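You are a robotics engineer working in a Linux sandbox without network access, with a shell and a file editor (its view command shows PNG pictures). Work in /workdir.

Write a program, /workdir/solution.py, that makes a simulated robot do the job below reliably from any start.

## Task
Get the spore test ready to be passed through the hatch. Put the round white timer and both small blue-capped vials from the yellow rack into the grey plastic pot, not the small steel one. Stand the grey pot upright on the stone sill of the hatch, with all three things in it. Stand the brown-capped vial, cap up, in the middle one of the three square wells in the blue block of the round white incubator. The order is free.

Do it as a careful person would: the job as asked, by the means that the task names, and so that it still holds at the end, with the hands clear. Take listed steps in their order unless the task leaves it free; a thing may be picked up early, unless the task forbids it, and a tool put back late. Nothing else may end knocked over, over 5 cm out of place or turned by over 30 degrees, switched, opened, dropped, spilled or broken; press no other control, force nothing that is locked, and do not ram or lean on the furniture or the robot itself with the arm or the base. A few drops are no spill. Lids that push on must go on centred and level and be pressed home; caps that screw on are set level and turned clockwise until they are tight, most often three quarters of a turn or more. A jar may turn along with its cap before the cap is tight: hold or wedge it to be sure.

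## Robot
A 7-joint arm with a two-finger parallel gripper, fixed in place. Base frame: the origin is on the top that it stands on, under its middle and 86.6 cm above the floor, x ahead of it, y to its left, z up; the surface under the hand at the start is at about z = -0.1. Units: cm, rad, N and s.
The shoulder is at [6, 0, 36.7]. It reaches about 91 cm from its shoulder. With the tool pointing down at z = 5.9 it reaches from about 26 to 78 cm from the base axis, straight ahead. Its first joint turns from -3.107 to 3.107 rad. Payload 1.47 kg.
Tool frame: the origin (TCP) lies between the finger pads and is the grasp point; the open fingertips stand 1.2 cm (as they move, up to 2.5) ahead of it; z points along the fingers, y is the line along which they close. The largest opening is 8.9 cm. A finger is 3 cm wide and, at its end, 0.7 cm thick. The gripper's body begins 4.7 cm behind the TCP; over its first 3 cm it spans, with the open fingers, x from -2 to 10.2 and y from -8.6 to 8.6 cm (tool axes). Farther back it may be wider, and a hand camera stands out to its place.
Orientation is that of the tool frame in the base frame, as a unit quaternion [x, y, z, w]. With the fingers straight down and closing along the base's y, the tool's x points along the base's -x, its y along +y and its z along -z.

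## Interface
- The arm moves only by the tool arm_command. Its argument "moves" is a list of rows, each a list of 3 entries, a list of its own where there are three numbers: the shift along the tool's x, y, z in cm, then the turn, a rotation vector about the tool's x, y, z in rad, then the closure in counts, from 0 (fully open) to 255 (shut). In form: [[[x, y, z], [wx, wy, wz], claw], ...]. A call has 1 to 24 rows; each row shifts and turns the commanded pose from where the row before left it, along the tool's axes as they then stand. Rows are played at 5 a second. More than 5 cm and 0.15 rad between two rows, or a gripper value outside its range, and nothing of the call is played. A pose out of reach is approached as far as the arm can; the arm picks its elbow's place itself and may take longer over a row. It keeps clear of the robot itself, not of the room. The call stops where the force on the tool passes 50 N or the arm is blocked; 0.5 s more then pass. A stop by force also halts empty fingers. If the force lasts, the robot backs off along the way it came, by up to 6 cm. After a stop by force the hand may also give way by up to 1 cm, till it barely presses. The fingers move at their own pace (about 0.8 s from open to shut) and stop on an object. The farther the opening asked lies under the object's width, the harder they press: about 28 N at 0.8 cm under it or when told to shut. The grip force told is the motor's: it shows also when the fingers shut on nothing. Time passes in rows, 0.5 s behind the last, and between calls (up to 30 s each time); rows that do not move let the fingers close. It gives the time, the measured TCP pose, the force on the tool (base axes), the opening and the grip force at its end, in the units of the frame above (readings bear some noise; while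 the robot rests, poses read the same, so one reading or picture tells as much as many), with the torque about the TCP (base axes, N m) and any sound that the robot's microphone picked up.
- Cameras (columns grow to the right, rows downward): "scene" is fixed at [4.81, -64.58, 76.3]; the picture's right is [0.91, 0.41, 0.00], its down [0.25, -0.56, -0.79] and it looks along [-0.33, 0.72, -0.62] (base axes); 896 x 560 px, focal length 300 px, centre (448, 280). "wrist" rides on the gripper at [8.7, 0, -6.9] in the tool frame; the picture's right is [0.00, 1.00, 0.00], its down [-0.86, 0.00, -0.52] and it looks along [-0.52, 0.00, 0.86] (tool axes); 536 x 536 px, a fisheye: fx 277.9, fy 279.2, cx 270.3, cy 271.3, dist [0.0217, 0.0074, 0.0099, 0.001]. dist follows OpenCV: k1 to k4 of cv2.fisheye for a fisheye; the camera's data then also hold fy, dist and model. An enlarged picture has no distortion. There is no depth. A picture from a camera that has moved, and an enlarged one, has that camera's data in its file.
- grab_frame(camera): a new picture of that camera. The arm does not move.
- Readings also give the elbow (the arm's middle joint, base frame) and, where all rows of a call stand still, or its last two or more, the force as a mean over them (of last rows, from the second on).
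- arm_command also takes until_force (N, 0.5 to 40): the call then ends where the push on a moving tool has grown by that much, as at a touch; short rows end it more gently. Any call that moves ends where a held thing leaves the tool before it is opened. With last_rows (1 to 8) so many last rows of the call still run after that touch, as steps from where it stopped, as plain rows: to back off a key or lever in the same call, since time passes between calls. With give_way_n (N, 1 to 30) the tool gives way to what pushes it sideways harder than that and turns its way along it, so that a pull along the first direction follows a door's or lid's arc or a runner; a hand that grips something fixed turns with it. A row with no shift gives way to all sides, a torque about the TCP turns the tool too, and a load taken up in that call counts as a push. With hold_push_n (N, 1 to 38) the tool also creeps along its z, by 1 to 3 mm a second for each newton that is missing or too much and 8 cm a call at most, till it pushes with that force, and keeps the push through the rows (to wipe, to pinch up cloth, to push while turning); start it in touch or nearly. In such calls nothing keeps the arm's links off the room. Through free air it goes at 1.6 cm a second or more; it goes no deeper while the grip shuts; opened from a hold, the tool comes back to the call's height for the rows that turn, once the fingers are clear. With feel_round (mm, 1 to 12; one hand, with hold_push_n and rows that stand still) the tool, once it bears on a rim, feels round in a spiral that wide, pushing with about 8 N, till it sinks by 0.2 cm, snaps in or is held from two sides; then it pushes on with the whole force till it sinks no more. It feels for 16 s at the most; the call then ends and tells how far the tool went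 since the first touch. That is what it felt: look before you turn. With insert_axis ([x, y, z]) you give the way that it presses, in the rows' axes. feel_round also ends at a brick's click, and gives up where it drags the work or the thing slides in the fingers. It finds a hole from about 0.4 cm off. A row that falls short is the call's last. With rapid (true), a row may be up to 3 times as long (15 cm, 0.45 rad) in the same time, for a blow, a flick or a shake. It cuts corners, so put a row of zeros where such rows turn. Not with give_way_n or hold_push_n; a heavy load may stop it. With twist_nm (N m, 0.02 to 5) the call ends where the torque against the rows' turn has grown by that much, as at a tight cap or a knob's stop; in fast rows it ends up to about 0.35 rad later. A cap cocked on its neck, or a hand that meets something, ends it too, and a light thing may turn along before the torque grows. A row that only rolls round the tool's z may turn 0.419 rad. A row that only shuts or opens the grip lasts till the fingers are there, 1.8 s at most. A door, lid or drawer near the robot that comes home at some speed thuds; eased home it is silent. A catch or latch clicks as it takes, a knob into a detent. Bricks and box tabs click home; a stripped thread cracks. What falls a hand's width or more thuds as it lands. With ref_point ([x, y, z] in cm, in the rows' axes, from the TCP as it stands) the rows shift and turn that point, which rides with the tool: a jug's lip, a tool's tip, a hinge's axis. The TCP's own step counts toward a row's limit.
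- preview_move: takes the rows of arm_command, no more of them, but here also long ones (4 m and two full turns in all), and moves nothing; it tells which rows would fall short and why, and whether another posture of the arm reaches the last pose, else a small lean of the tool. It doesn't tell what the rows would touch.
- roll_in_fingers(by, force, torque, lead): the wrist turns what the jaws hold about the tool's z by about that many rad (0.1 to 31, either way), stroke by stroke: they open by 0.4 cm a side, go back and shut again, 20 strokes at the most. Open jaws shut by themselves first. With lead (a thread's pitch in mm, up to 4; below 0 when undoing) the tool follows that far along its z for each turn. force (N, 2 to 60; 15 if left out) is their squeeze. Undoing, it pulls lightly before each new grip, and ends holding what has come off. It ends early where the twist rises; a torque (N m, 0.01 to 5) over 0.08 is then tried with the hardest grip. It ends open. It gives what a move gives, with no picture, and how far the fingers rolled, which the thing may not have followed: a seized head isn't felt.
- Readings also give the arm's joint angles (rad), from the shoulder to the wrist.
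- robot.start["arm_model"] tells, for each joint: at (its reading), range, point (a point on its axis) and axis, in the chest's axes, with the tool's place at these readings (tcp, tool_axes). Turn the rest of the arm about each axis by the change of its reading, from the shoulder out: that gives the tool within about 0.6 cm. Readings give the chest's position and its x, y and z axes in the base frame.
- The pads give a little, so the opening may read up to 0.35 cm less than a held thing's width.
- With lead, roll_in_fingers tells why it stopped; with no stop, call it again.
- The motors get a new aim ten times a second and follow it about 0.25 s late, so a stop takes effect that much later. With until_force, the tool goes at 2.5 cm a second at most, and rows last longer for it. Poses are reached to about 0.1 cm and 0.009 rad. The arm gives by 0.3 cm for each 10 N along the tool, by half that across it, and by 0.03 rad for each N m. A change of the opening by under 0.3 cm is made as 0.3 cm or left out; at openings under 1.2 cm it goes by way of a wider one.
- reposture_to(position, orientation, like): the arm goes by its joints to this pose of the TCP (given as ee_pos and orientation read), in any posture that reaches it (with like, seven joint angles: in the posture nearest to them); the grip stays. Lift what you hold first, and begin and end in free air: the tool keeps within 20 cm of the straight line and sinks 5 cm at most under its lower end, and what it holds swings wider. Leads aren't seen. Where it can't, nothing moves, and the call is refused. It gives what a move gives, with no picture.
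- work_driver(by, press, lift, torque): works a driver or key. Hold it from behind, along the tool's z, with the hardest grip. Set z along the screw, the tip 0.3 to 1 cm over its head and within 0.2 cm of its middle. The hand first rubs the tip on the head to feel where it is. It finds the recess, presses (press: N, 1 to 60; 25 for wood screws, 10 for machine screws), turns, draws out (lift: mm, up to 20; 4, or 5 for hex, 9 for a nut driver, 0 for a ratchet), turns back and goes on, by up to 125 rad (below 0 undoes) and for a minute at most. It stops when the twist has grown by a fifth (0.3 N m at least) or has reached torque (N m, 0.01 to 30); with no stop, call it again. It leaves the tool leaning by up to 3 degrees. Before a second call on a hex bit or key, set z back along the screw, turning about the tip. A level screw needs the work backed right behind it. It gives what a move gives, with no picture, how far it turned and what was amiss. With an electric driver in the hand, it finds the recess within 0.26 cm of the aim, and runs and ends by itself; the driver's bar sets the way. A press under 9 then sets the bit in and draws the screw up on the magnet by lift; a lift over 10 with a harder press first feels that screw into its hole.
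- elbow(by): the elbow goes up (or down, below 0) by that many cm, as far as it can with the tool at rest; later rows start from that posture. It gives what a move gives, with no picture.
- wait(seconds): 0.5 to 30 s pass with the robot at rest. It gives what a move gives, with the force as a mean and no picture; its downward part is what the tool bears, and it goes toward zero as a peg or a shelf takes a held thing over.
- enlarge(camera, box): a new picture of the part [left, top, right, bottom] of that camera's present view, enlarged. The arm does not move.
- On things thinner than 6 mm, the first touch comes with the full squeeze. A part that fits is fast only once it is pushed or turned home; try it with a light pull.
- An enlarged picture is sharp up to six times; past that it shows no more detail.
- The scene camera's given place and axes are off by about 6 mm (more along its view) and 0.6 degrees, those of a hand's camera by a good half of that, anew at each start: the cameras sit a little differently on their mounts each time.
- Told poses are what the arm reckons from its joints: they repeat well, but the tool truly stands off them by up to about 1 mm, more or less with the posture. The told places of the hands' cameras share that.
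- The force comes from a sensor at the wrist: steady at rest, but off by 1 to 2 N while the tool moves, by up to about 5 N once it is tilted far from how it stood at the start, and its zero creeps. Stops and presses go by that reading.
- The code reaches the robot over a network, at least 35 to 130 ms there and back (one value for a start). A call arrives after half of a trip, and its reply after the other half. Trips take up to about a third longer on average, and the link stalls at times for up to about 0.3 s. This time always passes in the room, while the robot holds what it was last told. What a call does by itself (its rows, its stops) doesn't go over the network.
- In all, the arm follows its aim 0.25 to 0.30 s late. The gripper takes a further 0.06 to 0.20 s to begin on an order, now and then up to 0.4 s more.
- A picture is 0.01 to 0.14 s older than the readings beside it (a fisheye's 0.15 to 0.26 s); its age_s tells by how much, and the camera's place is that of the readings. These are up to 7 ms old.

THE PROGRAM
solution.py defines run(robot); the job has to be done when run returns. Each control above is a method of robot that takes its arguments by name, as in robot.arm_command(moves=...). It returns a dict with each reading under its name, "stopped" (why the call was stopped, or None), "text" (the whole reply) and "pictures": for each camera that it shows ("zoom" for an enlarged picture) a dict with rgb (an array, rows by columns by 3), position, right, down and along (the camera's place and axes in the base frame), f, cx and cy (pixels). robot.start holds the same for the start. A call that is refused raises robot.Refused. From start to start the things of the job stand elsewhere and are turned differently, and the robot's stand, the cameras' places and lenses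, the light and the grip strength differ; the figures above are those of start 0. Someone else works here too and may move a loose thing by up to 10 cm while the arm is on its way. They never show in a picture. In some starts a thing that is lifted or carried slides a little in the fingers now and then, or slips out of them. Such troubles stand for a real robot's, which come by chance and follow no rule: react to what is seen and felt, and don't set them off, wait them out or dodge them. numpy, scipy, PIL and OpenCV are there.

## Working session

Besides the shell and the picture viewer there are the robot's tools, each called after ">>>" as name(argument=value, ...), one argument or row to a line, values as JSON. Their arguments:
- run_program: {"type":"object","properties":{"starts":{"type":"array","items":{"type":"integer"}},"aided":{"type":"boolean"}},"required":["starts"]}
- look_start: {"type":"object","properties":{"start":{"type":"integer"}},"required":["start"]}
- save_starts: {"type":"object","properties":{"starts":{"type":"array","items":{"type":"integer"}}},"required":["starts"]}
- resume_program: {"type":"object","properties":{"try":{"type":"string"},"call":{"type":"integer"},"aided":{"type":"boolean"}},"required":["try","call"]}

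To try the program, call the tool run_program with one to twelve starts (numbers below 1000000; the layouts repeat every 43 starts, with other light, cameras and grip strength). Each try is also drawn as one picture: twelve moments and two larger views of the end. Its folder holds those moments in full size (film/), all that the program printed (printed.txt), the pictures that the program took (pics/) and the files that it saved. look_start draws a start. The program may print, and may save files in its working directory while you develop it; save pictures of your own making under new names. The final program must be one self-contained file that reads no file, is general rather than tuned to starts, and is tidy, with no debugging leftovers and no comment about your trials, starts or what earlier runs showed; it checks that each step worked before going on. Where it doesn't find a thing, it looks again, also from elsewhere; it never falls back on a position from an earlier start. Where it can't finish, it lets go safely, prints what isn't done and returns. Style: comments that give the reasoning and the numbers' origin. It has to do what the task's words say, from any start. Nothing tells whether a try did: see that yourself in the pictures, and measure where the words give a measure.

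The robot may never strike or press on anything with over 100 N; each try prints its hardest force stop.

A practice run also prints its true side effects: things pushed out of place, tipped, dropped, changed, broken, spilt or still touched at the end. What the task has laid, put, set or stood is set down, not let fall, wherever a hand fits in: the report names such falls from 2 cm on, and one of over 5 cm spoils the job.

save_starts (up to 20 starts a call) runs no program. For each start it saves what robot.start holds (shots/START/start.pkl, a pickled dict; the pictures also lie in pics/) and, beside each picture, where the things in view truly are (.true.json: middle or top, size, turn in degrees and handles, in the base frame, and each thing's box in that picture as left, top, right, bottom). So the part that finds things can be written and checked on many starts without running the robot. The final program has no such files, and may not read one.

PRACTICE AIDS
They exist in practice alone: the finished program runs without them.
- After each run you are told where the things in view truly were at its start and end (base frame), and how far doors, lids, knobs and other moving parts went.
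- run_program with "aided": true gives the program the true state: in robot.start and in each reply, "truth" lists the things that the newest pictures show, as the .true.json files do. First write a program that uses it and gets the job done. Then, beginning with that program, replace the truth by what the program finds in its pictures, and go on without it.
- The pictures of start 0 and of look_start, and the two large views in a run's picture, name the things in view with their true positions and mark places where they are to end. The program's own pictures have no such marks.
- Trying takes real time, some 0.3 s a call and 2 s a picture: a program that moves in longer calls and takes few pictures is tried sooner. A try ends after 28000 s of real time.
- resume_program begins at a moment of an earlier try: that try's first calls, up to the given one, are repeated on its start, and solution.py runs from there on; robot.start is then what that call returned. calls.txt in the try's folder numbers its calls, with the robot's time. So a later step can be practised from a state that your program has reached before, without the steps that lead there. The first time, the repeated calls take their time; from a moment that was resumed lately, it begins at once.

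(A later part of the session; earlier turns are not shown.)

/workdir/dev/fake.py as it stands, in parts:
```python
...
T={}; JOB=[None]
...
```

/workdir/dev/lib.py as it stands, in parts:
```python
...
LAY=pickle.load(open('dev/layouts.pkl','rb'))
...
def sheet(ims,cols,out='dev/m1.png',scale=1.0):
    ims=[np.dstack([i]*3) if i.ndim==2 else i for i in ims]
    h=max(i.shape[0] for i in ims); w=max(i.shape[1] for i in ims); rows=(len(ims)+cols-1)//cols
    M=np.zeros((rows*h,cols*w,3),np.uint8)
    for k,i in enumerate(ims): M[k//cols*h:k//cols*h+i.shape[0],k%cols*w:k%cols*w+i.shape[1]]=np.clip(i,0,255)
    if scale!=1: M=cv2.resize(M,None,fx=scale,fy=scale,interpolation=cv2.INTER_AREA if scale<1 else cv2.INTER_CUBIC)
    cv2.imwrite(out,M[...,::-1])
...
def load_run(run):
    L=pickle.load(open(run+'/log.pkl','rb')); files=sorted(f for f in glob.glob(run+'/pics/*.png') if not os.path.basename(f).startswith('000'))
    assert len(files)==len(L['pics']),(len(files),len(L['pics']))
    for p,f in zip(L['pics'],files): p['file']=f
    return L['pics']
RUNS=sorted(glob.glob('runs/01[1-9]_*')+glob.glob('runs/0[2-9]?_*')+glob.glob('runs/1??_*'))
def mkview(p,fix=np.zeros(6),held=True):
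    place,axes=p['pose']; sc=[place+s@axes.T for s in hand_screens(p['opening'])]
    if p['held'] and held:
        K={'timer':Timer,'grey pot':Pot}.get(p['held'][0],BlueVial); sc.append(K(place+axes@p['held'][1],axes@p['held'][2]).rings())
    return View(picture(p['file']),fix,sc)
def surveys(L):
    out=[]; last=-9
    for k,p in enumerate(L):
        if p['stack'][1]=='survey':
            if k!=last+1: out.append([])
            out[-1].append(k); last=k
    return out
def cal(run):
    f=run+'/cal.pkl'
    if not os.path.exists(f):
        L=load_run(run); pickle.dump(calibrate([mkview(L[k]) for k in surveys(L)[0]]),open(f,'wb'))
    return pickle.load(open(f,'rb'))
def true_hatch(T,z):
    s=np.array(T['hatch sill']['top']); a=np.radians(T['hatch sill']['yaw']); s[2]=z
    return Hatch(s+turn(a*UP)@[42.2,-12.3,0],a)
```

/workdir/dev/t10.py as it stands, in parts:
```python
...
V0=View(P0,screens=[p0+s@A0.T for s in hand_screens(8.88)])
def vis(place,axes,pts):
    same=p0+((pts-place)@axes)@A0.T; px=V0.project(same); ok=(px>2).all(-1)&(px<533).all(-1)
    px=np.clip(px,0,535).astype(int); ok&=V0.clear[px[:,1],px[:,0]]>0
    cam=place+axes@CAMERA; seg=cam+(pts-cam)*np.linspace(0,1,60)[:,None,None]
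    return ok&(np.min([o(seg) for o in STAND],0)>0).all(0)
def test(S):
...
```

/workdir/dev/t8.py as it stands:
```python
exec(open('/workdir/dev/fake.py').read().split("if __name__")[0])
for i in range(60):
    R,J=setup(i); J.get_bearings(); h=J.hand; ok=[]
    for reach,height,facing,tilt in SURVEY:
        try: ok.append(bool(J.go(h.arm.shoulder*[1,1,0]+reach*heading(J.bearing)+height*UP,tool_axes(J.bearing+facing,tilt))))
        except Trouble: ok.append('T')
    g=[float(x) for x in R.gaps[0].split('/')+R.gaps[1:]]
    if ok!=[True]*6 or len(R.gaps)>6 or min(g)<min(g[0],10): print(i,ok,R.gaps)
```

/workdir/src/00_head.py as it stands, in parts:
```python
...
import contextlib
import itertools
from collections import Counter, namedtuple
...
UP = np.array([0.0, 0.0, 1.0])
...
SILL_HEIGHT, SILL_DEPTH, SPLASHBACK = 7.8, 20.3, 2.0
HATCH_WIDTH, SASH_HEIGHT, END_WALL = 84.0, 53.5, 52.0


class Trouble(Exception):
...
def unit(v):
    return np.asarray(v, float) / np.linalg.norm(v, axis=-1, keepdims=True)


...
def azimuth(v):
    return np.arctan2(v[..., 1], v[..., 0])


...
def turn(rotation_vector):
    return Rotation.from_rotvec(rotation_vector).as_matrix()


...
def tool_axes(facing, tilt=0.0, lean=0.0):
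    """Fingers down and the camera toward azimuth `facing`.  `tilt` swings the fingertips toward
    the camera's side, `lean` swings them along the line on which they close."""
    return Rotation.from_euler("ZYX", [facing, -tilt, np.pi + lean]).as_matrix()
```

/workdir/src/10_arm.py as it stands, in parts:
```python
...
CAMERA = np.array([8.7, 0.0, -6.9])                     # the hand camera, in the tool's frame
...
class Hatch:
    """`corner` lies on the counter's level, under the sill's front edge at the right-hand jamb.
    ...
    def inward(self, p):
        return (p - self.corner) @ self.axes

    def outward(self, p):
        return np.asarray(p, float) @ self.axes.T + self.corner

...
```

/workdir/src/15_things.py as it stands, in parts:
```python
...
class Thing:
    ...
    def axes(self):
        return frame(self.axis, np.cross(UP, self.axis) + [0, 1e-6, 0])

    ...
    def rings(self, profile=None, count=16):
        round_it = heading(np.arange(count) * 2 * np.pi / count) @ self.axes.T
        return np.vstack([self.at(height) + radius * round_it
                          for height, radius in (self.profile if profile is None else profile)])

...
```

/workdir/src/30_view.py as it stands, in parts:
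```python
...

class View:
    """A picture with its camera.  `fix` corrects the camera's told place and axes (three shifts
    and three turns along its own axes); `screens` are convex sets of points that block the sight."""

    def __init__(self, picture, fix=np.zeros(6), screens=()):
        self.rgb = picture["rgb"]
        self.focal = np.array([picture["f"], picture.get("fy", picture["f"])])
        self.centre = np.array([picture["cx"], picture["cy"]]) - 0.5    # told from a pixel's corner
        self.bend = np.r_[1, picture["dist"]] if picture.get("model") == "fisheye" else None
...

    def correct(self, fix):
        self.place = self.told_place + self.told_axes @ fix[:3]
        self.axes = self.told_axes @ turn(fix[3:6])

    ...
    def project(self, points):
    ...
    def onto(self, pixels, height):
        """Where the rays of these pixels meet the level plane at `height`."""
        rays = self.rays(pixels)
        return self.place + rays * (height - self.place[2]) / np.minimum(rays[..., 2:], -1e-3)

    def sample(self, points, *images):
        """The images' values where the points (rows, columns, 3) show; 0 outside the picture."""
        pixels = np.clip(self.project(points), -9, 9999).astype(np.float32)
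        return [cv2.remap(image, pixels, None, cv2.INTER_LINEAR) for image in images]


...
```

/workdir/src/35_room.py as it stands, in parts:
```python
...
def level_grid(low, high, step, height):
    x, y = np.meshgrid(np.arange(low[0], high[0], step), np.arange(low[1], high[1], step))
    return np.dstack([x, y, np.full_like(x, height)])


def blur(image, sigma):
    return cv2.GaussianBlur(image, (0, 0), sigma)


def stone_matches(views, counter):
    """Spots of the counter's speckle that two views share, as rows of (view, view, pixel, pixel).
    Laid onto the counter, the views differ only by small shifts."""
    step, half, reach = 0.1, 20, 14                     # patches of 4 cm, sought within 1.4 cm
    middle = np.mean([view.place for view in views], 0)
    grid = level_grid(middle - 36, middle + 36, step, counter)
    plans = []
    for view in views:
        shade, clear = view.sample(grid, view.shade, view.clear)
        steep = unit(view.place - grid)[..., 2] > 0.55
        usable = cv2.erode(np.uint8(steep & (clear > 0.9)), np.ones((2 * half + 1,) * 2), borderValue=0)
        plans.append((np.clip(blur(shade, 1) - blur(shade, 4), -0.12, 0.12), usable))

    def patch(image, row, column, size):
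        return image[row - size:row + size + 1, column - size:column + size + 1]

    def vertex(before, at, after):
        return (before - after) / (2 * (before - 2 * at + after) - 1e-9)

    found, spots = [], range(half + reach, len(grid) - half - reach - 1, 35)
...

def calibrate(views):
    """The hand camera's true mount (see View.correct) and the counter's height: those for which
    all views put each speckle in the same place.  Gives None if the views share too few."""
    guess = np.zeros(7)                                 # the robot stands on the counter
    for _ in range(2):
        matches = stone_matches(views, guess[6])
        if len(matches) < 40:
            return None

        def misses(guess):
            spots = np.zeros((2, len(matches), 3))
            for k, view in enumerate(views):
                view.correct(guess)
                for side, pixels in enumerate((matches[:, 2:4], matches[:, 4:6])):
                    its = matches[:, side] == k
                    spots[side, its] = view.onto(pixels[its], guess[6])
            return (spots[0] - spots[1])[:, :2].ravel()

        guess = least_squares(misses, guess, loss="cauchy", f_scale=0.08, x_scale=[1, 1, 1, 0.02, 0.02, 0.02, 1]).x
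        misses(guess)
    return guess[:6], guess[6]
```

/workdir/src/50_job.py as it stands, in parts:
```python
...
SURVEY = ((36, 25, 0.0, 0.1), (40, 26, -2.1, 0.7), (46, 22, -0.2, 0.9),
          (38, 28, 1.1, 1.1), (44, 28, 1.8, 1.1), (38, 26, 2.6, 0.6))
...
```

```bash
cd /workdir; cat > dev/t11.py <<'E'
exec(open('/workdir/dev/t10.py').read().rsplit("if __name__",1)[0])
def cond(S):
    # linear propagation of per-view pose noise into mount and counter height
    G=np.array([[x,y,0.] for x in range(20,95,4) for y in range(-20,36,4)]); sh=np.array([6,0,0.]); cams=[]
    for reach,h,f,t in S:
        A=tool_axes(f,t); p=sh+[reach,0,h]; c=p+A@CAMERA; C=A@A0.T@V0.told_axes
        cams.append((c,C,vis(p,A,G)&(unit(c-G)[:,2]>0.55)))
    def J(c,C,X):
        d=X-c; out=[]
        for k in range(3): e=C[:,k]; out.append(e[:2]-d[:,:2]*e[2]/d[:,2:])
        for k in range(3): e=np.cross(C[:,k],d); out.append(e[:,:2]-d[:,:2]*e[:,2:]/d[:,2:])
        out.append(d[:,:2]/d[:,2:]); return np.stack(out,-1).reshape(-1,7)
    A=[];B=[]
    for a,b in itertools.combinations(range(len(S)),2):
        X=G[cams[a][2]&cams[b][2]]; Ja,Jb=J(*cams[a][:2],X),J(*cams[b][:2],X); A.append(Ja-Jb)
        b_=np.zeros((len(Ja),6*len(S))); b_[:,6*a:6*a+6]=Ja[:,:6]; b_[:,6*b:6*b+6]=-Jb[:,:6]; B.append(b_)
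    A=np.vstack(A);B=np.vstack(B)*np.tile([.04]*3+[.002]*3,len(S)); E=np.linalg.lstsq(A,B,rcond=None)[0]
    s=np.linalg.norm(E,axis=1); print('   n',len(A)//2,'shift',s[:3],'turn',np.degrees(s[3:6]),'z %.2f'%s[6])
if __name__=='__main__':
  for S in [SURVEY,
    ((36,25,0,0.1),(30,22,-2.1,0.6),(58,16,-0.1,0.9),(56,24,1.5,1.1),(36,28,1.4,1.1),(48,18,2.7,0.7)),
    ((36,25,0,0.1),(34,24,-2.1,0.7),(54,14,-0.7,0.7),(60,24,1.5,1.1),(34,28,1.4,1.1),(50,22,2.7,0.7)),
    ((36,25,0,0.1),(34,24,-2.1,0.7),(56,14,-0.3,0.5),(60,24,1.5,1.1),(34,28,1.4,1.1),(52,24,2.6,0.9)),
    ((36,25,0,0.1),(34,24,-2.1,0.7),(58,20,-1.3,0.5),(40,12,0,0.6),(60,24,1.5,1.1),(34,28,1.4,1.1),(46,24,2.6,0.7)),
    ]: test(S); cond(S)
E
OMP_NUM_THREADS=1 python dev/t11.py
```

```text
((36, 25, 0.0, 0.1), (40, 26, -2.1, 0.7), (46, 22, -0.2, 0.9), (38, 28, 1.1, 1.1), (44, 28, 1.8, 1.1), (38, 26, 2.6, 0.6)) 
 timer [ 0  0 12 20 10  1] pot [ 0  1  7 15 20] inc [ 0  0  5 38] sillpot [ 0  0 43] sill [0.9 1.  1. ]
   n 1317 shift [0.05 0.08 0.14] turn [0.09 0.08 0.18] z 0.47
((36, 25, 0, 0.1), (30, 22, -2.1, 0.6), (58, 16, -0.1, 0.9), (56, 24, 1.5, 1.1), (36, 28, 1.4, 1.1), (48, 18, 2.7, 0.7)) 
 timer [ 0  1 14 26  2] pot [ 0  3  7 10 23] inc [ 0  0  0 43] sillpot [ 0  0 43] sill [0.91 1.   1.  ]
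   n 1091 shift [0.05 0.06 0.13] turn [0.1  0.08 0.15] z 0.22
((36, 25, 0, 0.1), (34, 24, -2.1, 0.7), (54, 14, -0.7, 0.7), (60, 24, 1.5, 1.1), (34, 28, 1.4, 1.1), (50, 22, 2.7, 0.7)) 
 timer [ 0  4 10 27  2] pot [ 0  5  6  8 24] inc [ 0  0 43] sillpot [ 0  0 43] sill [0.83 0.98 1.  ]
   n 1151 shift [0.05 0.06 0.14] turn [0.11 0.08 0.15] z 0.22
((36, 25, 0, 0.1), (34, 24, -2.1, 0.7), (56, 14, -0.3, 0.5), (60, 24, 1.5, 1.1), (34, 28, 1.4, 1.1), (52, 24, 2.6, 0.9)) 
 timer [ 0  4 13 24  2] pot [ 0  5  6  8 24] inc [ 0  0 33 10] sillpot [ 0  0  0 43] sill [1. 1. 1.]
   n 1168 shift [0.05 0.07 0.15] turn [0.11 0.08 0.16] z 0.21
((36, 25, 0, 0.1), (34, 24, -2.1, 0.7), (58, 20, -1.3, 0.5), (40, 12, 0, 0.6), (60, 24, 1.5, 1.1), (34, 28, 1.4, 1.1), (46, 24, 2.6, 0.7)) 
 timer [ 0  2 11 23  7] pot [ 0  5  6  7 25] inc [ 0  0 39  4] sillpot [ 0  0 39  4] sill [0.9 1.  1. ]
   n 1728 shift [0.04 0.06 0.14] turn [0.1  0.07 0.15] z 0.19
```

```bash
cd /workdir; python - <<'E'
s=open('dev/t11.py').read()
s=s.replace("""    s=np.linalg.norm(E,axis=1); print(""","""    for cols in ([k for k in range(6*len(S)) if k%6>2],list(range(6*len(S)))):
        F=np.hstack([A,B[:,cols]])/0.04; F=np.vstack([F,np.eye(7+len(cols))[7:]]); E2=np.linalg.lstsq(F,np.vstack([B/0.04,np.zeros((len(cols),B.shape[1]))]),rcond=None)[0]
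        s=np.sqrt((E2**2).sum(1)); print('      shift',s[:3],'turn',np.degrees(s[3:6]),'z %.2f'%s[6])
    s=np.linalg.norm(E,axis=1); print(""")
s=s[:s.index("  for S in")]+'''  for S in [SURVEY,
    ((36,25,0,0.1),(32,24,-2.1,0.6),(58,18,-0.1,0.9),(56,26,1.6,1.1),(36,28,1.4,1.1),(42,24,2.6,0.6)),
    ((36,25,0,0.1),(34,26,-2.2,0.7),(56,18,-0.3,0.7),(56,26,1.6,1.1),(34,28,1.4,1.0),(40,26,2.6,0.6)),
    ((36,25,0,0.1),(36,26,-2.2,0.7),(56,18,-0.3,0.7),(56,26,1.7,1.1),(32,26,1.3,1.0),(40,26,2.7,0.7)),
    ]: test(S); cond(S)
'''
open('dev/t11.py','w').write(s)
E
OMP_NUM_THREADS=1 python dev/t11.py
```

```text
((36, 25, 0.0, 0.1), (40, 26, -2.1, 0.7), (46, 22, -0.2, 0.9), (38, 28, 1.1, 1.1), (44, 28, 1.8, 1.1), (38, 26, 2.6, 0.6)) 
 timer [ 0  0 12 20 10  1] pot [ 0  1  7 15 20] inc [ 0  0  5 38] sillpot [ 0  0 43] sill [0.9 1.  1. ]
      shift [0.02 0.03 0.07] turn [0.06 0.08 0.26] z 0.17
      shift [0.02 0.03 0.06] turn [0.05 0.05 0.12] z 0.14
   n 1317 shift [0.05 0.08 0.14] turn [0.09 0.08 0.18] z 0.47
((36, 25, 0, 0.1), (32, 24, -2.1, 0.6), (58, 18, -0.1, 0.9), (56, 26, 1.6, 1.1), (36, 28, 1.4, 1.1), (42, 24, 2.6, 0.6)) 
 timer [ 0  0 13 24  6] pot [ 0  1  8 11 23] inc [ 0  0  0 43] sillpot [ 0  0 43] sill [1. 1. 1.]
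      shift [0.03 0.03 0.06] turn [0.05 0.06 0.14] z 0.10
      shift [0.02 0.02 0.05] turn [0.05 0.05 0.09] z 0.08
   n 1139 shift [0.05 0.07 0.13] turn [0.1  0.07 0.15] z 0.24
((36, 25, 0, 0.1), (34, 26, -2.2, 0.7), (56, 18, -0.3, 0.7), (56, 26, 1.6, 1.1), (34, 28, 1.4, 1.0), (40, 26, 2.6, 0.6)) 
 timer [ 0  0 14 21  8] pot [ 0  0  4 15 24] inc [ 0  0  0 43] sillpot [ 0  0 43] sill [1. 1. 1.]
      shift [0.02 0.03 0.07] turn [0.05 0.06 0.13] z 0.10
      shift [0.02 0.02 0.06] turn [0.05 0.05 0.09] z 0.08
   n 1217 shift [0.05 0.07 0.14] turn [0.11 0.07 0.17] z 0.24
((36, 25, 0, 0.1), (36, 26, -2.2, 0.7), (56, 18, -0.3, 0.7), (56, 26, 1.7, 1.1), (32, 26, 1.3, 1.0), (40, 26, 2.7, 0.7)) 
 timer [ 0  0 12 15 16] pot [ 0  0  5 14 24] inc [ 0  0  0 43] sillpot [ 0  0 15 28] sill [1. 1. 1.]
      shift [0.02 0.03 0.07] turn [0.05 0.06 0.12] z 0.10
      shift [0.02 0.02 0.06] turn [0.05 0.05 0.09] z 0.08
   n 1196 shift [0.05 0.06 0.14] turn [0.09 0.07 0.17] z 0.22
```

```bash
cd /workdir; python - <<'E'
import re
s=open('src/50_job.py').read()
s=re.sub(r"SURVEY = \(.*\n.*\n","SURVEY = ((36, 25, 0.0, 0.1), (36, 26, -2.2, 0.7), (56, 18, -0.3, 0.7),\n          (56, 26, 1.7, 1.1), (32, 26, 1.3, 1.0), (40, 26, 2.7, 0.7))\n",s,count=1)
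open('src/50_job.py','w').write(s)
s=open('src/35_room.py').read()
s=s.replace("""        steep = unit(view.place - grid)[..., 2] > 0.55
        usable = cv2.erode(np.uint8(steep & (clear > 0.9)), np.ones""","""        steep = unit(view.place - grid)[..., 2] > 0.55
        even = np.abs(blur(shade, 3) - blur(shade, 8)) < 0.13           # no edge of a thing
        usable = cv2.erode(np.uint8(steep & even & (clear > 0.9)), np.ones""")
s=s[:s.index("def calibrate")]+'''def calibrate(views):
    """The hand camera's true mount (see View.correct) and the counter's height: those for which
    all views put each speckle in the same place.  Gives None if the views share too few."""
    # Each view has a small error of its own, as the tool stands up to 1 mm off its told pose.
    own_error = np.array([0.04, 0.04, 0.04, 0.002, 0.002, 0.002])
    height = np.mean([view.place[2] for view in views])
    guess = np.zeros(7 + 6 * len(views))                # the robot stands on the counter
    for _ in range(2):
        matches = stone_matches(views, guess[6])
        if len(matches) < 40:
            return None
        which = matches[:, :2].astype(int)
        sights = np.array([[views[k].rays(pixel) @ views[k].axes for k, pixel in zip(pair, row[2:].reshape(2, 2))]
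                           for pair, row in zip(which, matches)])

        def misses(guess):
            for view, own in zip(views, guess[7:].reshape(-1, 6)):
                view.correct(guess[:6] + own * own_error)
            places = np.array([view.place for view in views])[which]
            rays = (np.array([view.axes for view in views])[which] @ sights[..., None])[..., 0]
            spots = places + rays * (guess[6] - places[..., 2:]) / rays[..., 2:]
            apart = (spots[:, 0] - spots[:, 1])[:, :2] / (height - guess[6])
            return np.r_[apart.ravel() / 0.002, 0.5 * guess[7:]]        # a match is good to 0.001 rad

        guess = least_squares(misses, guess, loss="cauchy", x_scale="jac").x
        misses(guess)
    return guess[:6], guess[6]
'''
open('src/35_room.py','w').write(s)
E
rm runs/*/cal.pkl; OMP_NUM_THREADS=1 python dev/t8.py; OMP_NUM_THREADS=1 python - <<'E'
exec(open('dev/lib.py').read())
for r in RUNS:
    L=load_run(r); t=time.time(); V=[mkview(L[k]) for k in surveys(L)[0]]; c=calibrate(V); t=time.time()-t; pickle.dump(c,open(r+'/cal.pkl','wb'))
    M=stone_matches(V,c[1])
    e=[np.linalg.norm(V[int(m[0])].onto(m[2:4],c[1])-V[int(m[1])].onto(m[4:6],c[1])) for m in M]
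    print(r[5:],len(V),len(M),c[0][:3],np.degrees(c[0][3:]),'dz %.2f'%(c[1]-L[2]['truth']['vial rack']['foot_top_z'][0]),np.percentile(e,[50,90]).round(3),'%.1fs'%t)
E
```

```text
0 [True, True, True, True, True, True] ['16/16', '20', '18', '17', '21', '27', '31', '29', '29']
1 [True, True, True, True, True, True] ['20/17', '17', '17', '17', '17', '24', '18', '18']
2 [True, True, True, True, True, True] ['-3/-3', '19', '18', '18', '18', '25', '30', '21', '21']
3 [True, True, True, True, True, True] ['17/17', '19', '18', '17', '17', '24', '20', '20']
4 [True, True, True, True, True, True] ['21/20', '20', '18', '19', '19', '26', '22', '22']
5 [True, True, True, True, True, True] ['25/19', '19', '17', '17', '17', '24', '20', '20']
6 [True, True, True, True, True, True] ['21/21', '20', '18', '19', '21', '27', '25', '25']
7 [True, True, True, True, True, True] ['21/16', '16', '16', '16', '16', '23', '17', '17']
8 [True, True, True, True, True, True] ['16/16', '17', '16', '16', '16', '22', '18', '18']
9 [True, True, True, True, True, True] ['2/2', '9', '16', '21', '19', '19', '22', '29', '33', '27', '27']
10 [True, True, True, True, True, True] ['24/24', '20', '18', '18', '22', '28', '32', '28', '28']
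11 [True, True, True, True, True, True] ['4/4', '18', '18', '17', '17', '24', '19', '19']
12 [True, True, True, True, True, True] ['20/20', '19', '18', '18', '19', '26', '23', '23']
13 [True, True, True, True, True, True] ['2/2', '20', '19', '17', '17', '17', '24', '21', '21']
14 [True, True, True, True, True, True] ['1/1', '19', '17', '17', '19', '25', '23', '23']
15 [True, True, True, True, True, True] ['5/5', '21', '18', '18', '22', '28', '28', '28']
16 [True, True, True, True, True, True] ['22/22', '21', '18', '17', '24', '27', '35', '31', '31']
17 [True, True, True, True, True, True] ['23/23', '21', '19', '19', '21', '27', '25', '25']
18 [True, True, True, True, True, True] ['16/16', '20', '18', '17', '22', '27', '35', '29', '29']
19 [True, True, True, True, True, True] ['4/4', '5', '13', '20', '19', '19', '19', '26', '22', '22']
20 [True, True, True, True, True, True] ['27/23', '19', '17', '18', '20', '26', '24', '24']
21 [True, True, True, True, True, True] ['3/3', '20', '18', '18', '21', '28', '26', '26']
22 [True, True, True, True, True, True] ['6/6', '20', '18', '18', '18', '25', '21', '21']
23 [True, True, True, True, True, True] ['22/17', '17', '17', '16', '16', '23', '18', '18']
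24 [True, True, True, True, True, True] ['15/15', '18', '17', '17', '17', '24', '19', '19']
25 [True, True, True, True, True, True] ['32/27', '21', '19', '18', '23', '28', '28', '28']
26 [True, True, True, True, True, True] ['-2/-2', '17', '17', '16', '16', '23', '18', '18']
27 [True, True, True, True, True, True] ['6/6', '17', '17', '16', '16', '23', '18', '18']
28 [True, True, True, True, True, True] ['3/3', '17', '17', '17', '17', '24', '18', '18']
29 [True, True, True, True, True, True] ['-1/-1', '19', '18', '18', '19', '26', '31', '22', '22']
30 [True, True, True, True, True, True] ['11/11', '19', '18', '18', '20', '26', '32', '24', '24']
31 [True, True, True, True, True, True] ['-2/-2', '20', '19', '20', '20', '25', '29', '23', '23']
32 [True, True, True, True, True, True] ['24/24', '20', '18', '18', '22', '27', '30', '29', '29']
33 [True, True, True, True, True, True] ['20/20', '20', '18', '18', '19', '26', '23', '23']
34 [True, True, True, True, True, True] ['4/4', '21', '19', '19', '20', '27', '24', '24']
35 [True, True, True, True, True, True] ['16/16', '19', '17', '17', '17', '24', '20', '20']
36 [True, True, True, True, True, True] ['27/24', '21', '19', '19', '21', '27', '25', '25']
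37 [True, True, True, True, True, True] ['-1/-1', '20', '18', '19', '19', '26', '22', '22']
38 [True, True, True, True, True, True] ['24/24', '21', '19', '19', '22', '27', '31', '27', '27']
39 [True, True, True, True, True, True] ['27/27', '21', '19', '19', '22', '29', '28', '28']
40 [True, True, True, True, True, True] ['3/3', '19', '18', '18', '18', '25', '20', '20']
41 [True, True, True, True, True, True] ['24/21', '20', '18', '19', '19', '26', '22', '22']
42 [True, True, True, True, True, True] ['14/13', '13', '14', '13', '13', '21', '14', '14']
43 [True, True, True, True, True, True] ['29/27', '21', '19', '18', '22', '28', '31', '29', '29']
44 [True, True, True, True, True, True] ['6/6', '17', '17', '17', '17', '24', '18', '18']
45 [True, True, True, True, True, True] ['22/20', '19', '19', '19', '19', '26', '31', '21', '21']
46 [True, True, True, True, True, True] ['14/14', '18', '17', '17', '17', '24', '20', '20']
47 [True, True, True, True, True, True] ['20/20', '19', '18', '18', '18', '25', '22', '22']
48 [True, True, True, True, True, True] ['22/19', '19', '17', '17', '17', '24', '20', '20']
49 [True, True, True, True, True, True] ['21/21', '20', '19', '19', '21', '27', '25', '25']
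50 [True, True, True, True, True, True] ['8/8', '16', '16', '16', '16', '23', '17', '17']
51 [True, True, True, True, True, True] ['13/13', '17', '17', '16', '16', '23', '18', '18']
52 [True, True, True, True, True, True] ['24/24', '20', '18', '18', '21', '28', '33', '27', '27']
53 [True, True, True, True, True, True] ['26/26', '21', '19', '19', '22', '29', '32', '28', '28']
54 [True, True, True, True, True, True] ['7/7', '18', '17', '17', '17', '23', '19', '19']
55 [True, True, True, True, True, True] ['28/22', '20', '18', '19', '20', '26', '23', '23']
56 [True, True, True, True, True, True] ['24/20', '19', '18', '18', '18', '24', '20', '20']
57 [True, True, True, True, True, True] ['7/7', '20', '18', '19', '19', '26', '23', '23']
58 [True, True, True, True, True, True] ['25/25', '20', '18', '17', '22', '27', '34', '28', '28']
59 [True, True, True, True, True, True] ['10/10', '30', '22', '19', '19', '25', '28', '36', '31', '31']
011_start0 5 419 [ 0.15  0.04 -0.39] [ 0.11 -0.36  0.15] dz 0.02 [0.01 0.02] 1.2s
011_start1 5 414 [0.28 0.21 0.12] [0.1  0.1  0.01] dz 0.06 [0.01 0.02] 1.2s
012_start14 5 617 [ 0.14  0.32 -1.04] [-0.28 -0.38  0.04] dz 0.21 [0.01 0.02] 1.3s
012_start19 5 592 [-0.2   0.06  0.25] [-0.39 -0.41  0.55] dz -0.01 [0.01 0.02] 1.2s
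012_start2 5 677 [0.08 0.13 0.22] [ 0.05 -0.04 -0.33] dz 0.17 [0.01 0.02] 1.3s
012_start21 5 471 [0.64 0.01 0.17] [-0.26 -0.21  0.41] dz 0.04 [0.01 0.02] 1.2s
012_start3 5 497 [ 0.52 -0.09 -0.06] [-0.03 -0.23  0.14] dz 0.02 [0.01 0.02] 1.2s
012_start31 5 672 [-0.09  0.23 -0.75] [-0.18  0.18 -0.04] dz -0.00 [0.01 0.02] 1.4s
012_start4 5 420 [-0.21  0.    0.1 ] [-0.3  -0.09  0.15] dz -0.07 [0.01 0.02] 1.1s
012_start5 5 445 [0.11 0.14 0.01] [0.04 0.15 0.06] dz -0.03 [0.01 0.01] 1.1s
012_start6 5 600 [ 0.2   0.44 -0.06] [-0.15  0.37  0.27] dz -0.20 [0.01 0.02] 1.2s
012_start7 5 505 [ 0.23  0.02 -0.63] [-0.05  0.07 -0.05] dz -0.07 [0.01 0.02] 1.2s
012_start8 5 464 [0.05 0.23 0.59] [-0.26  0.29  0.09] dz 0.03 [0.01 0.02] 1.2s
012_start9 5 684 [ 0.27  0.16 -0.54] [ 0.12 -0.11  0.19] dz -0.08 [0.01 0.02] 1.3s
013_start10 6 503 [ 0.15  0.14 -0.17] [-0.35  0.14  0.13] dz -0.16 [0.01 0.03] 1.3s
013_start11 6 437 [ 0.15 -0.2   0.13] [-0.09  0.22  0.1 ] dz -0.04 [0.01 0.02] 1.2s
013_start12 6 298 [0.1  0.29 0.1 ] [0.31 0.15 0.05] dz -0.04 [0.01 0.03] 1.2s
013_start13 6 469 [ 0.02 -0.03  0.25] [-0.1  -0.07  0.1 ] dz -0.07 [0.01 0.03] 1.2s
013_start15 6 440 [ 0.02  0.68 -0.28] [-0.08 -0.27  0.43] dz -0.14 [0.01 0.03] 1.3s
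013_start16 6 362 [-0.24  0.1   0.24] [ 0.48  0.17 -0.01] dz -0.00 [0.01 0.02] 1.2s
013_start17 6 483 [0.24 0.22 0.31] [-0.58  0.01 -0.28] dz -0.10 [0.01 0.02] 1.3s
013_start18 6 505 [-0.01  0.48  0.53] [ 0.24 -0.24 -0.46] dz -0.00 [0.01 0.02] 1.3s
013_start22 3 80 [0.09 0.23 0.13] [ 0.04 -0.63  0.23] dz -0.14 [0.01 0.02] 0.5s
013_start26 6 400 [ 0.43  0.23 -0.68] [-0.23 -0.39 -0.02] dz -0.19 [0.01 0.06] 1.2s
013_start30 6 506 [ 0.18 -0.37 -0.2 ] [-0.01  0.04  0.38] dz -0.06 [0.01 0.03] 1.3s
013_start42 6 289 [-0.21  0.44  0.13] [-0.17  0.1   0.16] dz -0.06 [0.01 0.02] 1.0s
```

```bash
cd /workdir; python - <<'E'
s=open('src/35_room.py').read()
s=s.replace("""        even = np.abs(blur(shade, 3) - blur(shade, 8)) < 0.13           # no edge of a thing
""","""        coarse = np.abs(blur(shade, 3) - blur(shade, 8))
        even = coarse < 6 * np.median(coarse[steep & (clear > 0.9)])     # no edge of a thing
""")
open('src/35_room.py','w').write(s)
E
rm runs/*/cal.pkl; OMP_NUM_THREADS=1 python - <<'E'
exec(open('dev/lib.py').read())
print(np.array([cal(r)[1]-load_run(r)[2]['truth']['vial rack']['foot_top_z'][0] for r in RUNS]))
ims=[]
for r in ['runs/013_start%d'%i for i in (10,13,16,26,30,42)]:
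    L=load_run(r); fix,z=cal(r); H=true_hatch(L[5]['truth'],z)
    G=H.outward(level_grid((-45,-14),(62,26),0.2,7.8))[::-1]
    for k in (3,4):
        v=mkview(L[k],fix); im=v.sample(G,v.rgb)[0].copy()
        for x,y in ((0,0),(52,0),(-30,0),(-30,20.3),(-30,-2),(20,0)): cv2.drawMarker(im,(int((x+45)*5),int(199-(y+14)*5)),(255,0,0),0,7)
        ims.append(im)
sheet(ims,3)
E
```

```text
[-0.05 -0.01  0.17 -0.05  0.14  0.01 -0.04  0.   -0.1  -0.09 -0.27 -0.09 -0.01 -0.11 -0.16 -0.08 -0.02 -0.07 -0.18 -0.01 -0.14 -0.03 -0.21 -0.22 -0.06 -0.05]
```

View /workdir/dev/m1.png

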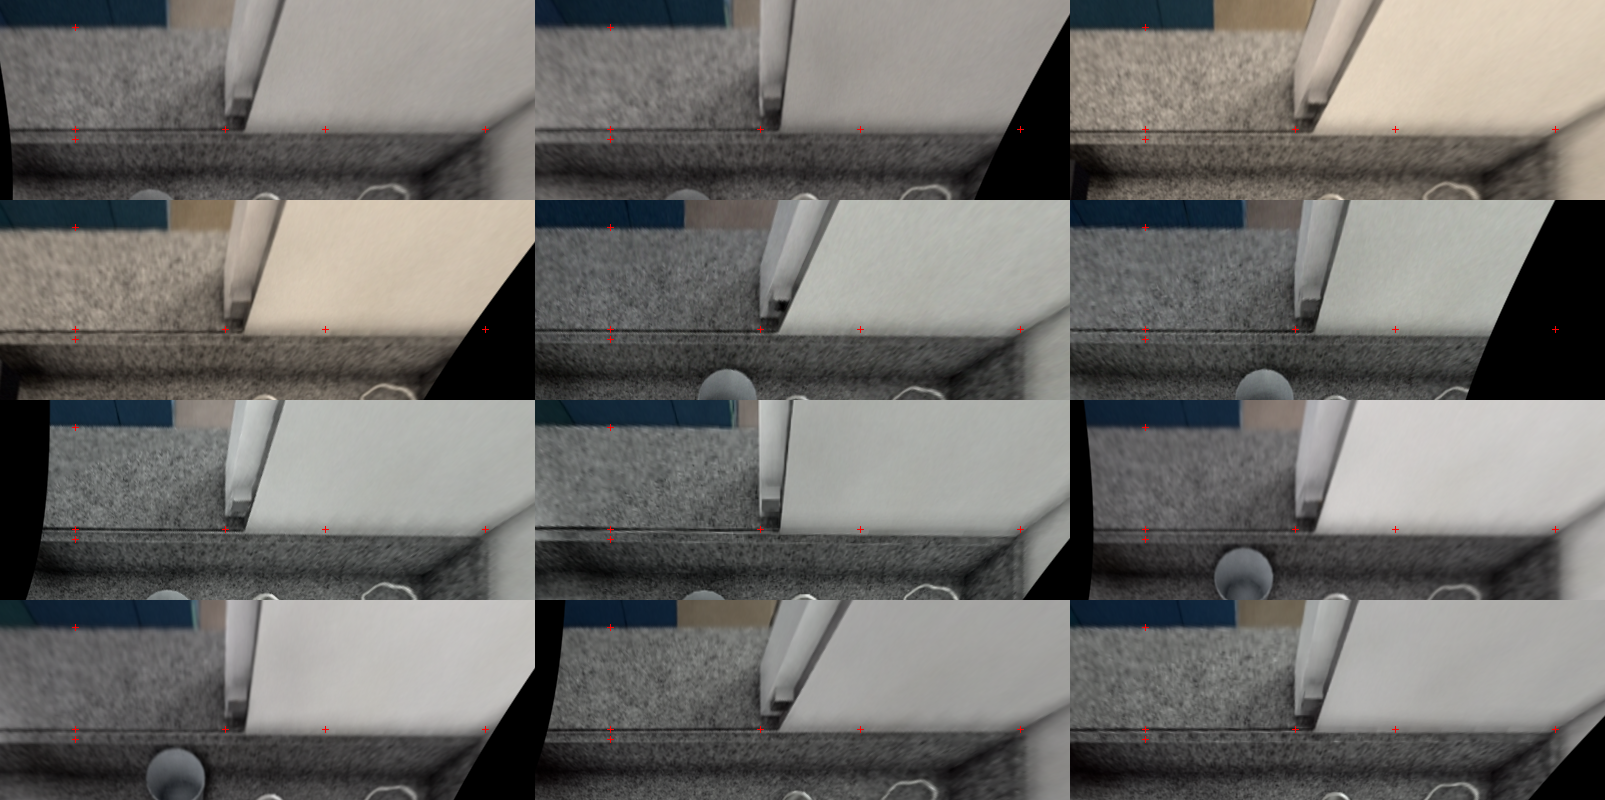

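```bash
cd /workdir; cat >> src/35_room.py <<'E'


def find_hatch(views, counter, bearing):
    """At the sill's height the pale wall meets the dark splashback in one straight line, from the
    room's corner to the hatch.  Its direction and its end place the hatch."""
    step, size = 0.25, 640
    middle = np.mean([view.place for view in views], 0)
    grid = level_grid(middle - size * step / 2, middle + size * step / 2 - 1e-6, step, counter + SILL_HEIGHT)
    rise, count = np.zeros((2, size, size), np.float32), 0.5
    for view in views:
        shade, clear = view.sample(grid, view.shade, view.clear)
        clear = cv2.erode(clear, np.ones((9, 9)))
        rise += clear * np.tanh(np.array(np.gradient(blur(shade, 2))) / 0.1)     # a step of about 0.5
        count = count + clear
    rise /= count

    # The line is there along the wall and missing along the sill.
    along = np.arange(-12, END_WALL - 4, step)
    pattern = np.where(along > WALL_END[0], 1, -1)[None].astype(np.float32) / (along > WALL_END[0]).sum()
    best, best_score = None, 0.2
    for yaw in bearing + np.arange(-0.7, 0.7, 0.007):
        warp = cv2.getRotationMatrix2D((size / 2, size / 2), np.degrees(yaw), 1)
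        across = cv2.warpAffine(cv2.addWeighted(rise[0], np.cos(yaw), rise[1], -np.sin(yaw), 0), warp, (size, size))
        _, score, _, (x, y) = cv2.minMaxLoc(cv2.matchTemplate(np.maximum(across, 0), pattern, cv2.TM_CCORR))
        if score > best_score:
            corner = [(x - size / 2) * step - along[0], (y - size / 2) * step - WALL_END[1], 0]
            best, best_score = Hatch(np.r_[middle[:2], counter] + turn(yaw * UP) @ corner, yaw), score
    best.score=best_score
    return best
E
python - <<'E'
s=open('/workdir/src/00_head.py').read()
s=s.replace("84.0, 53.5, 52.0\n","84.0, 53.5, 52.0\nWALL_END = (4.0, -0.9)                                  # where the wall's foot ends, from the jamb\n")
open('/workdir/src/00_head.py','w').write(s)
E
OMP_NUM_THREADS=1 python - <<'E'
exec(open('dev/lib.py').read())
for r in RUNS:
    L=load_run(r); fix,z=cal(r); ks=surveys(L)[0]; T=L[-1]['truth']
    if len(ks)<5: continue
    V=[mkview(L[k],fix) for k in ks]; t=time.time(); H=find_hatch(V,z,azimuth(np.array(T['vial rack']['centre'])-[6,0,0])); t=time.time()-t
    if 'hatch sill' not in T: T=LAY[16]
    G=true_hatch(T,z); print(r[9:],G.inward(H.corner)[:2],'%.1f deg %.2f %.1fs'%(np.degrees(H.yaw-G.yaw),H.score,t),end=' | ')
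E
```

```text
Traceback (most recent call last):
  File "<stdin>", line 5, in <module>
  File "src/35_room.py", line 100, in find_hatch
    _, score, _, (x, y) = cv2.minMaxLoc(cv2.matchTemplate(np.maximum(across, 0), pattern, cv2.TM_CCORR))
                                        ~~~~~~~~~~~~~~~~~^^^^^^^^^^^^^^^^^^^^^^^^^^^^^^^^^^^^^^^^^^^^^^
cv2.error: OpenCV(4.12.0) /io/opencv/modules/imgproc/src/templmatch.cpp:1168: error: (-215:Assertion failed) (depth == CV_8U || depth == CV_32F) && type == _templ.type() && _img.dims() <= 2 in function 'matchTemplate'
```

```bash
cd /workdir; sed -i 's|pattern = np.where(along > WALL_END\[0\], 1, -1)\[None\].astype(np.float32) / (along > WALL_END\[0\]).sum()|pattern = np.float32([np.where(along > WALL_END[0], 1, -1) / (along > WALL_END[0]).sum()])|' src/35_room.py; cat > dev/t12.py <<'E'
exec(open('/workdir/dev/lib.py').read())
for r in RUNS:
    L=load_run(r); fix,z=cal(r); ks=surveys(L)[0]; T=L[-1]['truth']
    if len(ks)<5: continue
    V=[mkview(L[k],fix) for k in ks]; t=time.time(); H=find_hatch(V,z,azimuth(np.array(T['vial rack']['centre'])-[6,0,0])); t=time.time()-t
    if 'hatch sill' not in T: T=LAY[16]
    G=true_hatch(T,z); print(r[14:],G.inward(H.corner)[:2].round(1),'%.1f %.2f'%(np.degrees(H.yaw-G.yaw),getattr(H,'score',0)),end=' | ')
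print(t)
E
OMP_NUM_THREADS=1 python dev/t12.py
```

```text
0 [-46.   1.] 0.7 0.67 | 1 [-63.6   1.5] -0.7 0.84 | 14 [-70.5   1.2] -0.5 0.68 | 19 [-73.9   1.4] -0.1 0.77 | 2 [-66.9  -1.6] -0.5 0.61 | 21 [-50.7   1.4] -0.4 0.66 | 3 [-73.    1.5] -0.5 0.65 | 31 [-0.6 -0.1] -0.6 0.56 | 4 [-67.8   1.2] -0.3 0.80 | 5 [-68.6   1.2] 0.1 0.80 | 6 [-69.7  -1.1] -0.2 0.66 | 7 [-67.9   1.1] 0.1 0.65 | 8 [-70.5   1. ] 0.1 0.77 | 9 [-48.7   1.1] 0.4 0.59 | 10 [-73.1   0.8] 0.9 0.55 | 11 [-78.5   1.2] 0.3 0.78 | 12 [-76.6   0.8] 0.9 0.74 | 13 [-79.6  -2. ] -0.3 0.67 | 15 [-72.6   1.2] 0.4 0.60 | 16 [-0.5 -0.2] -0.5 0.59 | 17 [-77.4   0.5] 1.4 0.67 | 18 [-72.1  -0. ] 1.7 0.60 | 26 [-71.1   1.8] -0.3 0.82 | 30 [-0.1  0.1] -0.5 0.76 | 42 [-71.4   1.4] -0.0 0.81 | 0.7379741668701172
```

```bash
cd /workdir; cat >> dev/lib.py <<'E'
E
OMP_NUM_THREADS=1 python - <<'E'
exec(open('dev/lib.py').read())
ims=[]
for r,k in (('013_start30',4),('013_start13',3),('013_start42',5),('012_start31',1),('012_start5',4),('013_start15',0),('013_start10',1),('013_start16',5)):
    L=load_run('runs/'+r); v=mkview(L[k])
    fine=np.abs(blur(v.shade,0.9)-blur(v.shade,2.5)); rough=cv2.medianBlur(np.uint8(np.clip(blur(fine,1.2)*2000,0,255)),7).astype(np.float32)
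    m=np.median(rough[v.clear>0]); print(m/2000,end=' ')
    ims+=[v.rgb,np.clip(rough/m*160,0,255)*v.clear]
sheet(ims,6,scale=0.5)
E
```

```text
0.0275 0.0255 0.04 0.025 0.041 0.031 0.0265 0.0385 
```

View /workdir/dev/m1.png

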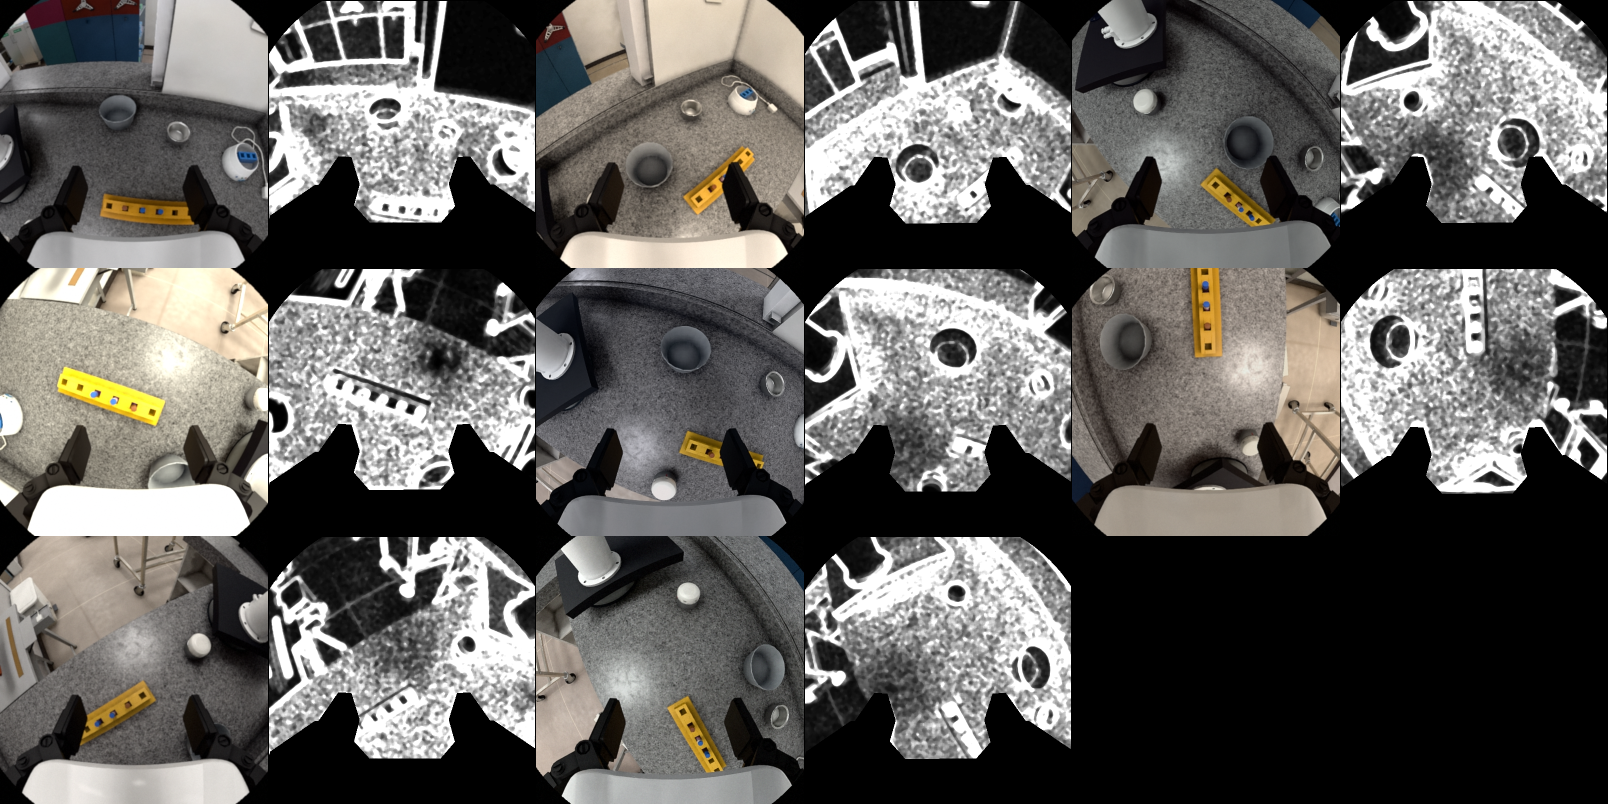

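```bash
cd /workdir; python - <<'E'
s=open('src/30_view.py').read()
s=s.replace('''    def correct(self, fix):''','''    @functools.cached_property
    def plain(self):
        """1 on smooth surfaces, 0 on the speckled stone, which has the picture's usual roughness."""
        fine = blur(np.abs(blur(self.shade, 0.9) - blur(self.shade, 2.5)), 1.2)
        rough = cv2.medianBlur(np.uint8(np.minimum(2000 * fine, 255)), 7).astype(np.float32)
        return np.clip(2 - 3 * rough / max(np.median(rough[self.clear > 0]), 1), 0, 1) * self.clear

    def correct(self, fix):''')
s=s.replace('''class View:''','''def blur(image, sigma):
    return cv2.GaussianBlur(image, (0, 0), sigma)


class View:''')
open('src/30_view.py','w').write(s)
s=open('src/35_room.py').read()
s=s.replace('''def blur(image, sigma):
    return cv2.GaussianBlur(image, (0, 0), sigma)


''','')
s=s.replace('''        rise += clear * np.tanh(''','''        wall, = view.sample(grid + 2.5 * UP, view.plain)
        rise += clear * wall * np.tanh(''')
open('src/35_room.py','w').write(s)
s=open('src/00_head.py').read()
s=s.replace("import itertools","import functools\nimport itertools")
open('src/00_head.py','w').write(s)
E
OMP_NUM_THREADS=1 python dev/t12.py
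```

```text
0 [0.5 0.5] 0.3 0.47 | 1 [ 0.2 -0. ] -1.1 0.46 | 14 [ 0.5 -0.2] -0.5 0.43 | 19 [0.3 0.3] -0.1 0.57 | 2 [0.3 0.1] -0.5 0.49 | 21 [ 0.3 -0. ] -0.8 0.53 | 3 [-0.  -0.2] -0.5 0.38 | 31 [ 0.4 -0.1] -0.6 0.53 | 4 [ 0.2 -0. ] -1.1 0.47 | 5 [0.4 0.6] 0.1 0.58 | 6 [0.8 0.9] -0.2 0.54 | 7 [0.3 0.4] -0.3 0.42 | 8 [0.2 0.4] 0.1 0.40 | 9 [0.5 0.4] 0.0 0.51 | 10 [1.  0.2] 0.5 0.43 | 11 [0.5 0.5] 0.3 0.43 | 12 [ 0.5 -0.1] 0.1 0.59 | 13 [ 0.4 -0.2] 0.6 0.39 | 15 [0.5 0.1] -0.4 0.39 | 16 [ 0.5 -0.1] -0.1 0.53 | 17 [0.7 0.5] 0.6 0.44 | 18 [ 0.5 -0. ] 0.9 0.53 | 26 [0.7 0.1] -0.7 0.63 | 30 [ 0.6 -0.1] 0.3 0.58 | 42 [0.4 0.2] 0.4 0.56 | 0.9719903469085693
```

```bash
cd /workdir; sed -i 's/WALL_END = (4.0, -0.9) /WALL_END = (4.4, -0.7) /' src/00_head.py; cat >> dev/lib.py <<'E'
def truth_thing(kind,t):
    c=np.array(t['centre'],float); c[2]=t['foot_top_z'][0]; return kind(c)
def crop(v,thing,size,out=400,pts=None,cols=None):
    c=v.project(thing.middle); r=np.abs(v.project(thing.middle+size/2*np.vstack([v.axes.T,-v.axes.T])[[0,1,3,4]])-c).max(); s=out/(2*r)
    M=np.array([[s,0,out/2-s*c[0]],[0,s,out/2-s*c[1]]]); im=cv2.warpAffine(v.rgb,M,(out,out),flags=cv2.INTER_CUBIC)
    if pts is not None:
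        for k,p in enumerate(v.project(pts)@M[:,:2].T+M[:,2]): cv2.circle(im,(int(round(p[0])),int(round(p[1]))),1,(255,0,0) if cols is None else cols[k],-1)
    return im
E
OMP_NUM_THREADS=1 python - <<'E'
exec(open('dev/lib.py').read())
ims=[]
for r,ks in (('013_start42',(16,17)),('013_start15',(16,)),('013_start13',(5,16,19)),('013_start26',(16,1))):
    L=load_run('runs/'+r); fix,z=cal('runs/'+r)
    for k in ks:
        v=mkview(L[k],fix); T=truth_thing(Timer,L[k]['truth']['kitchen timer'])
        ims.append(crop(v,T,11,pts=T.rings(count=24)))
sheet(ims,4)
E
```

```text
(no output)
```

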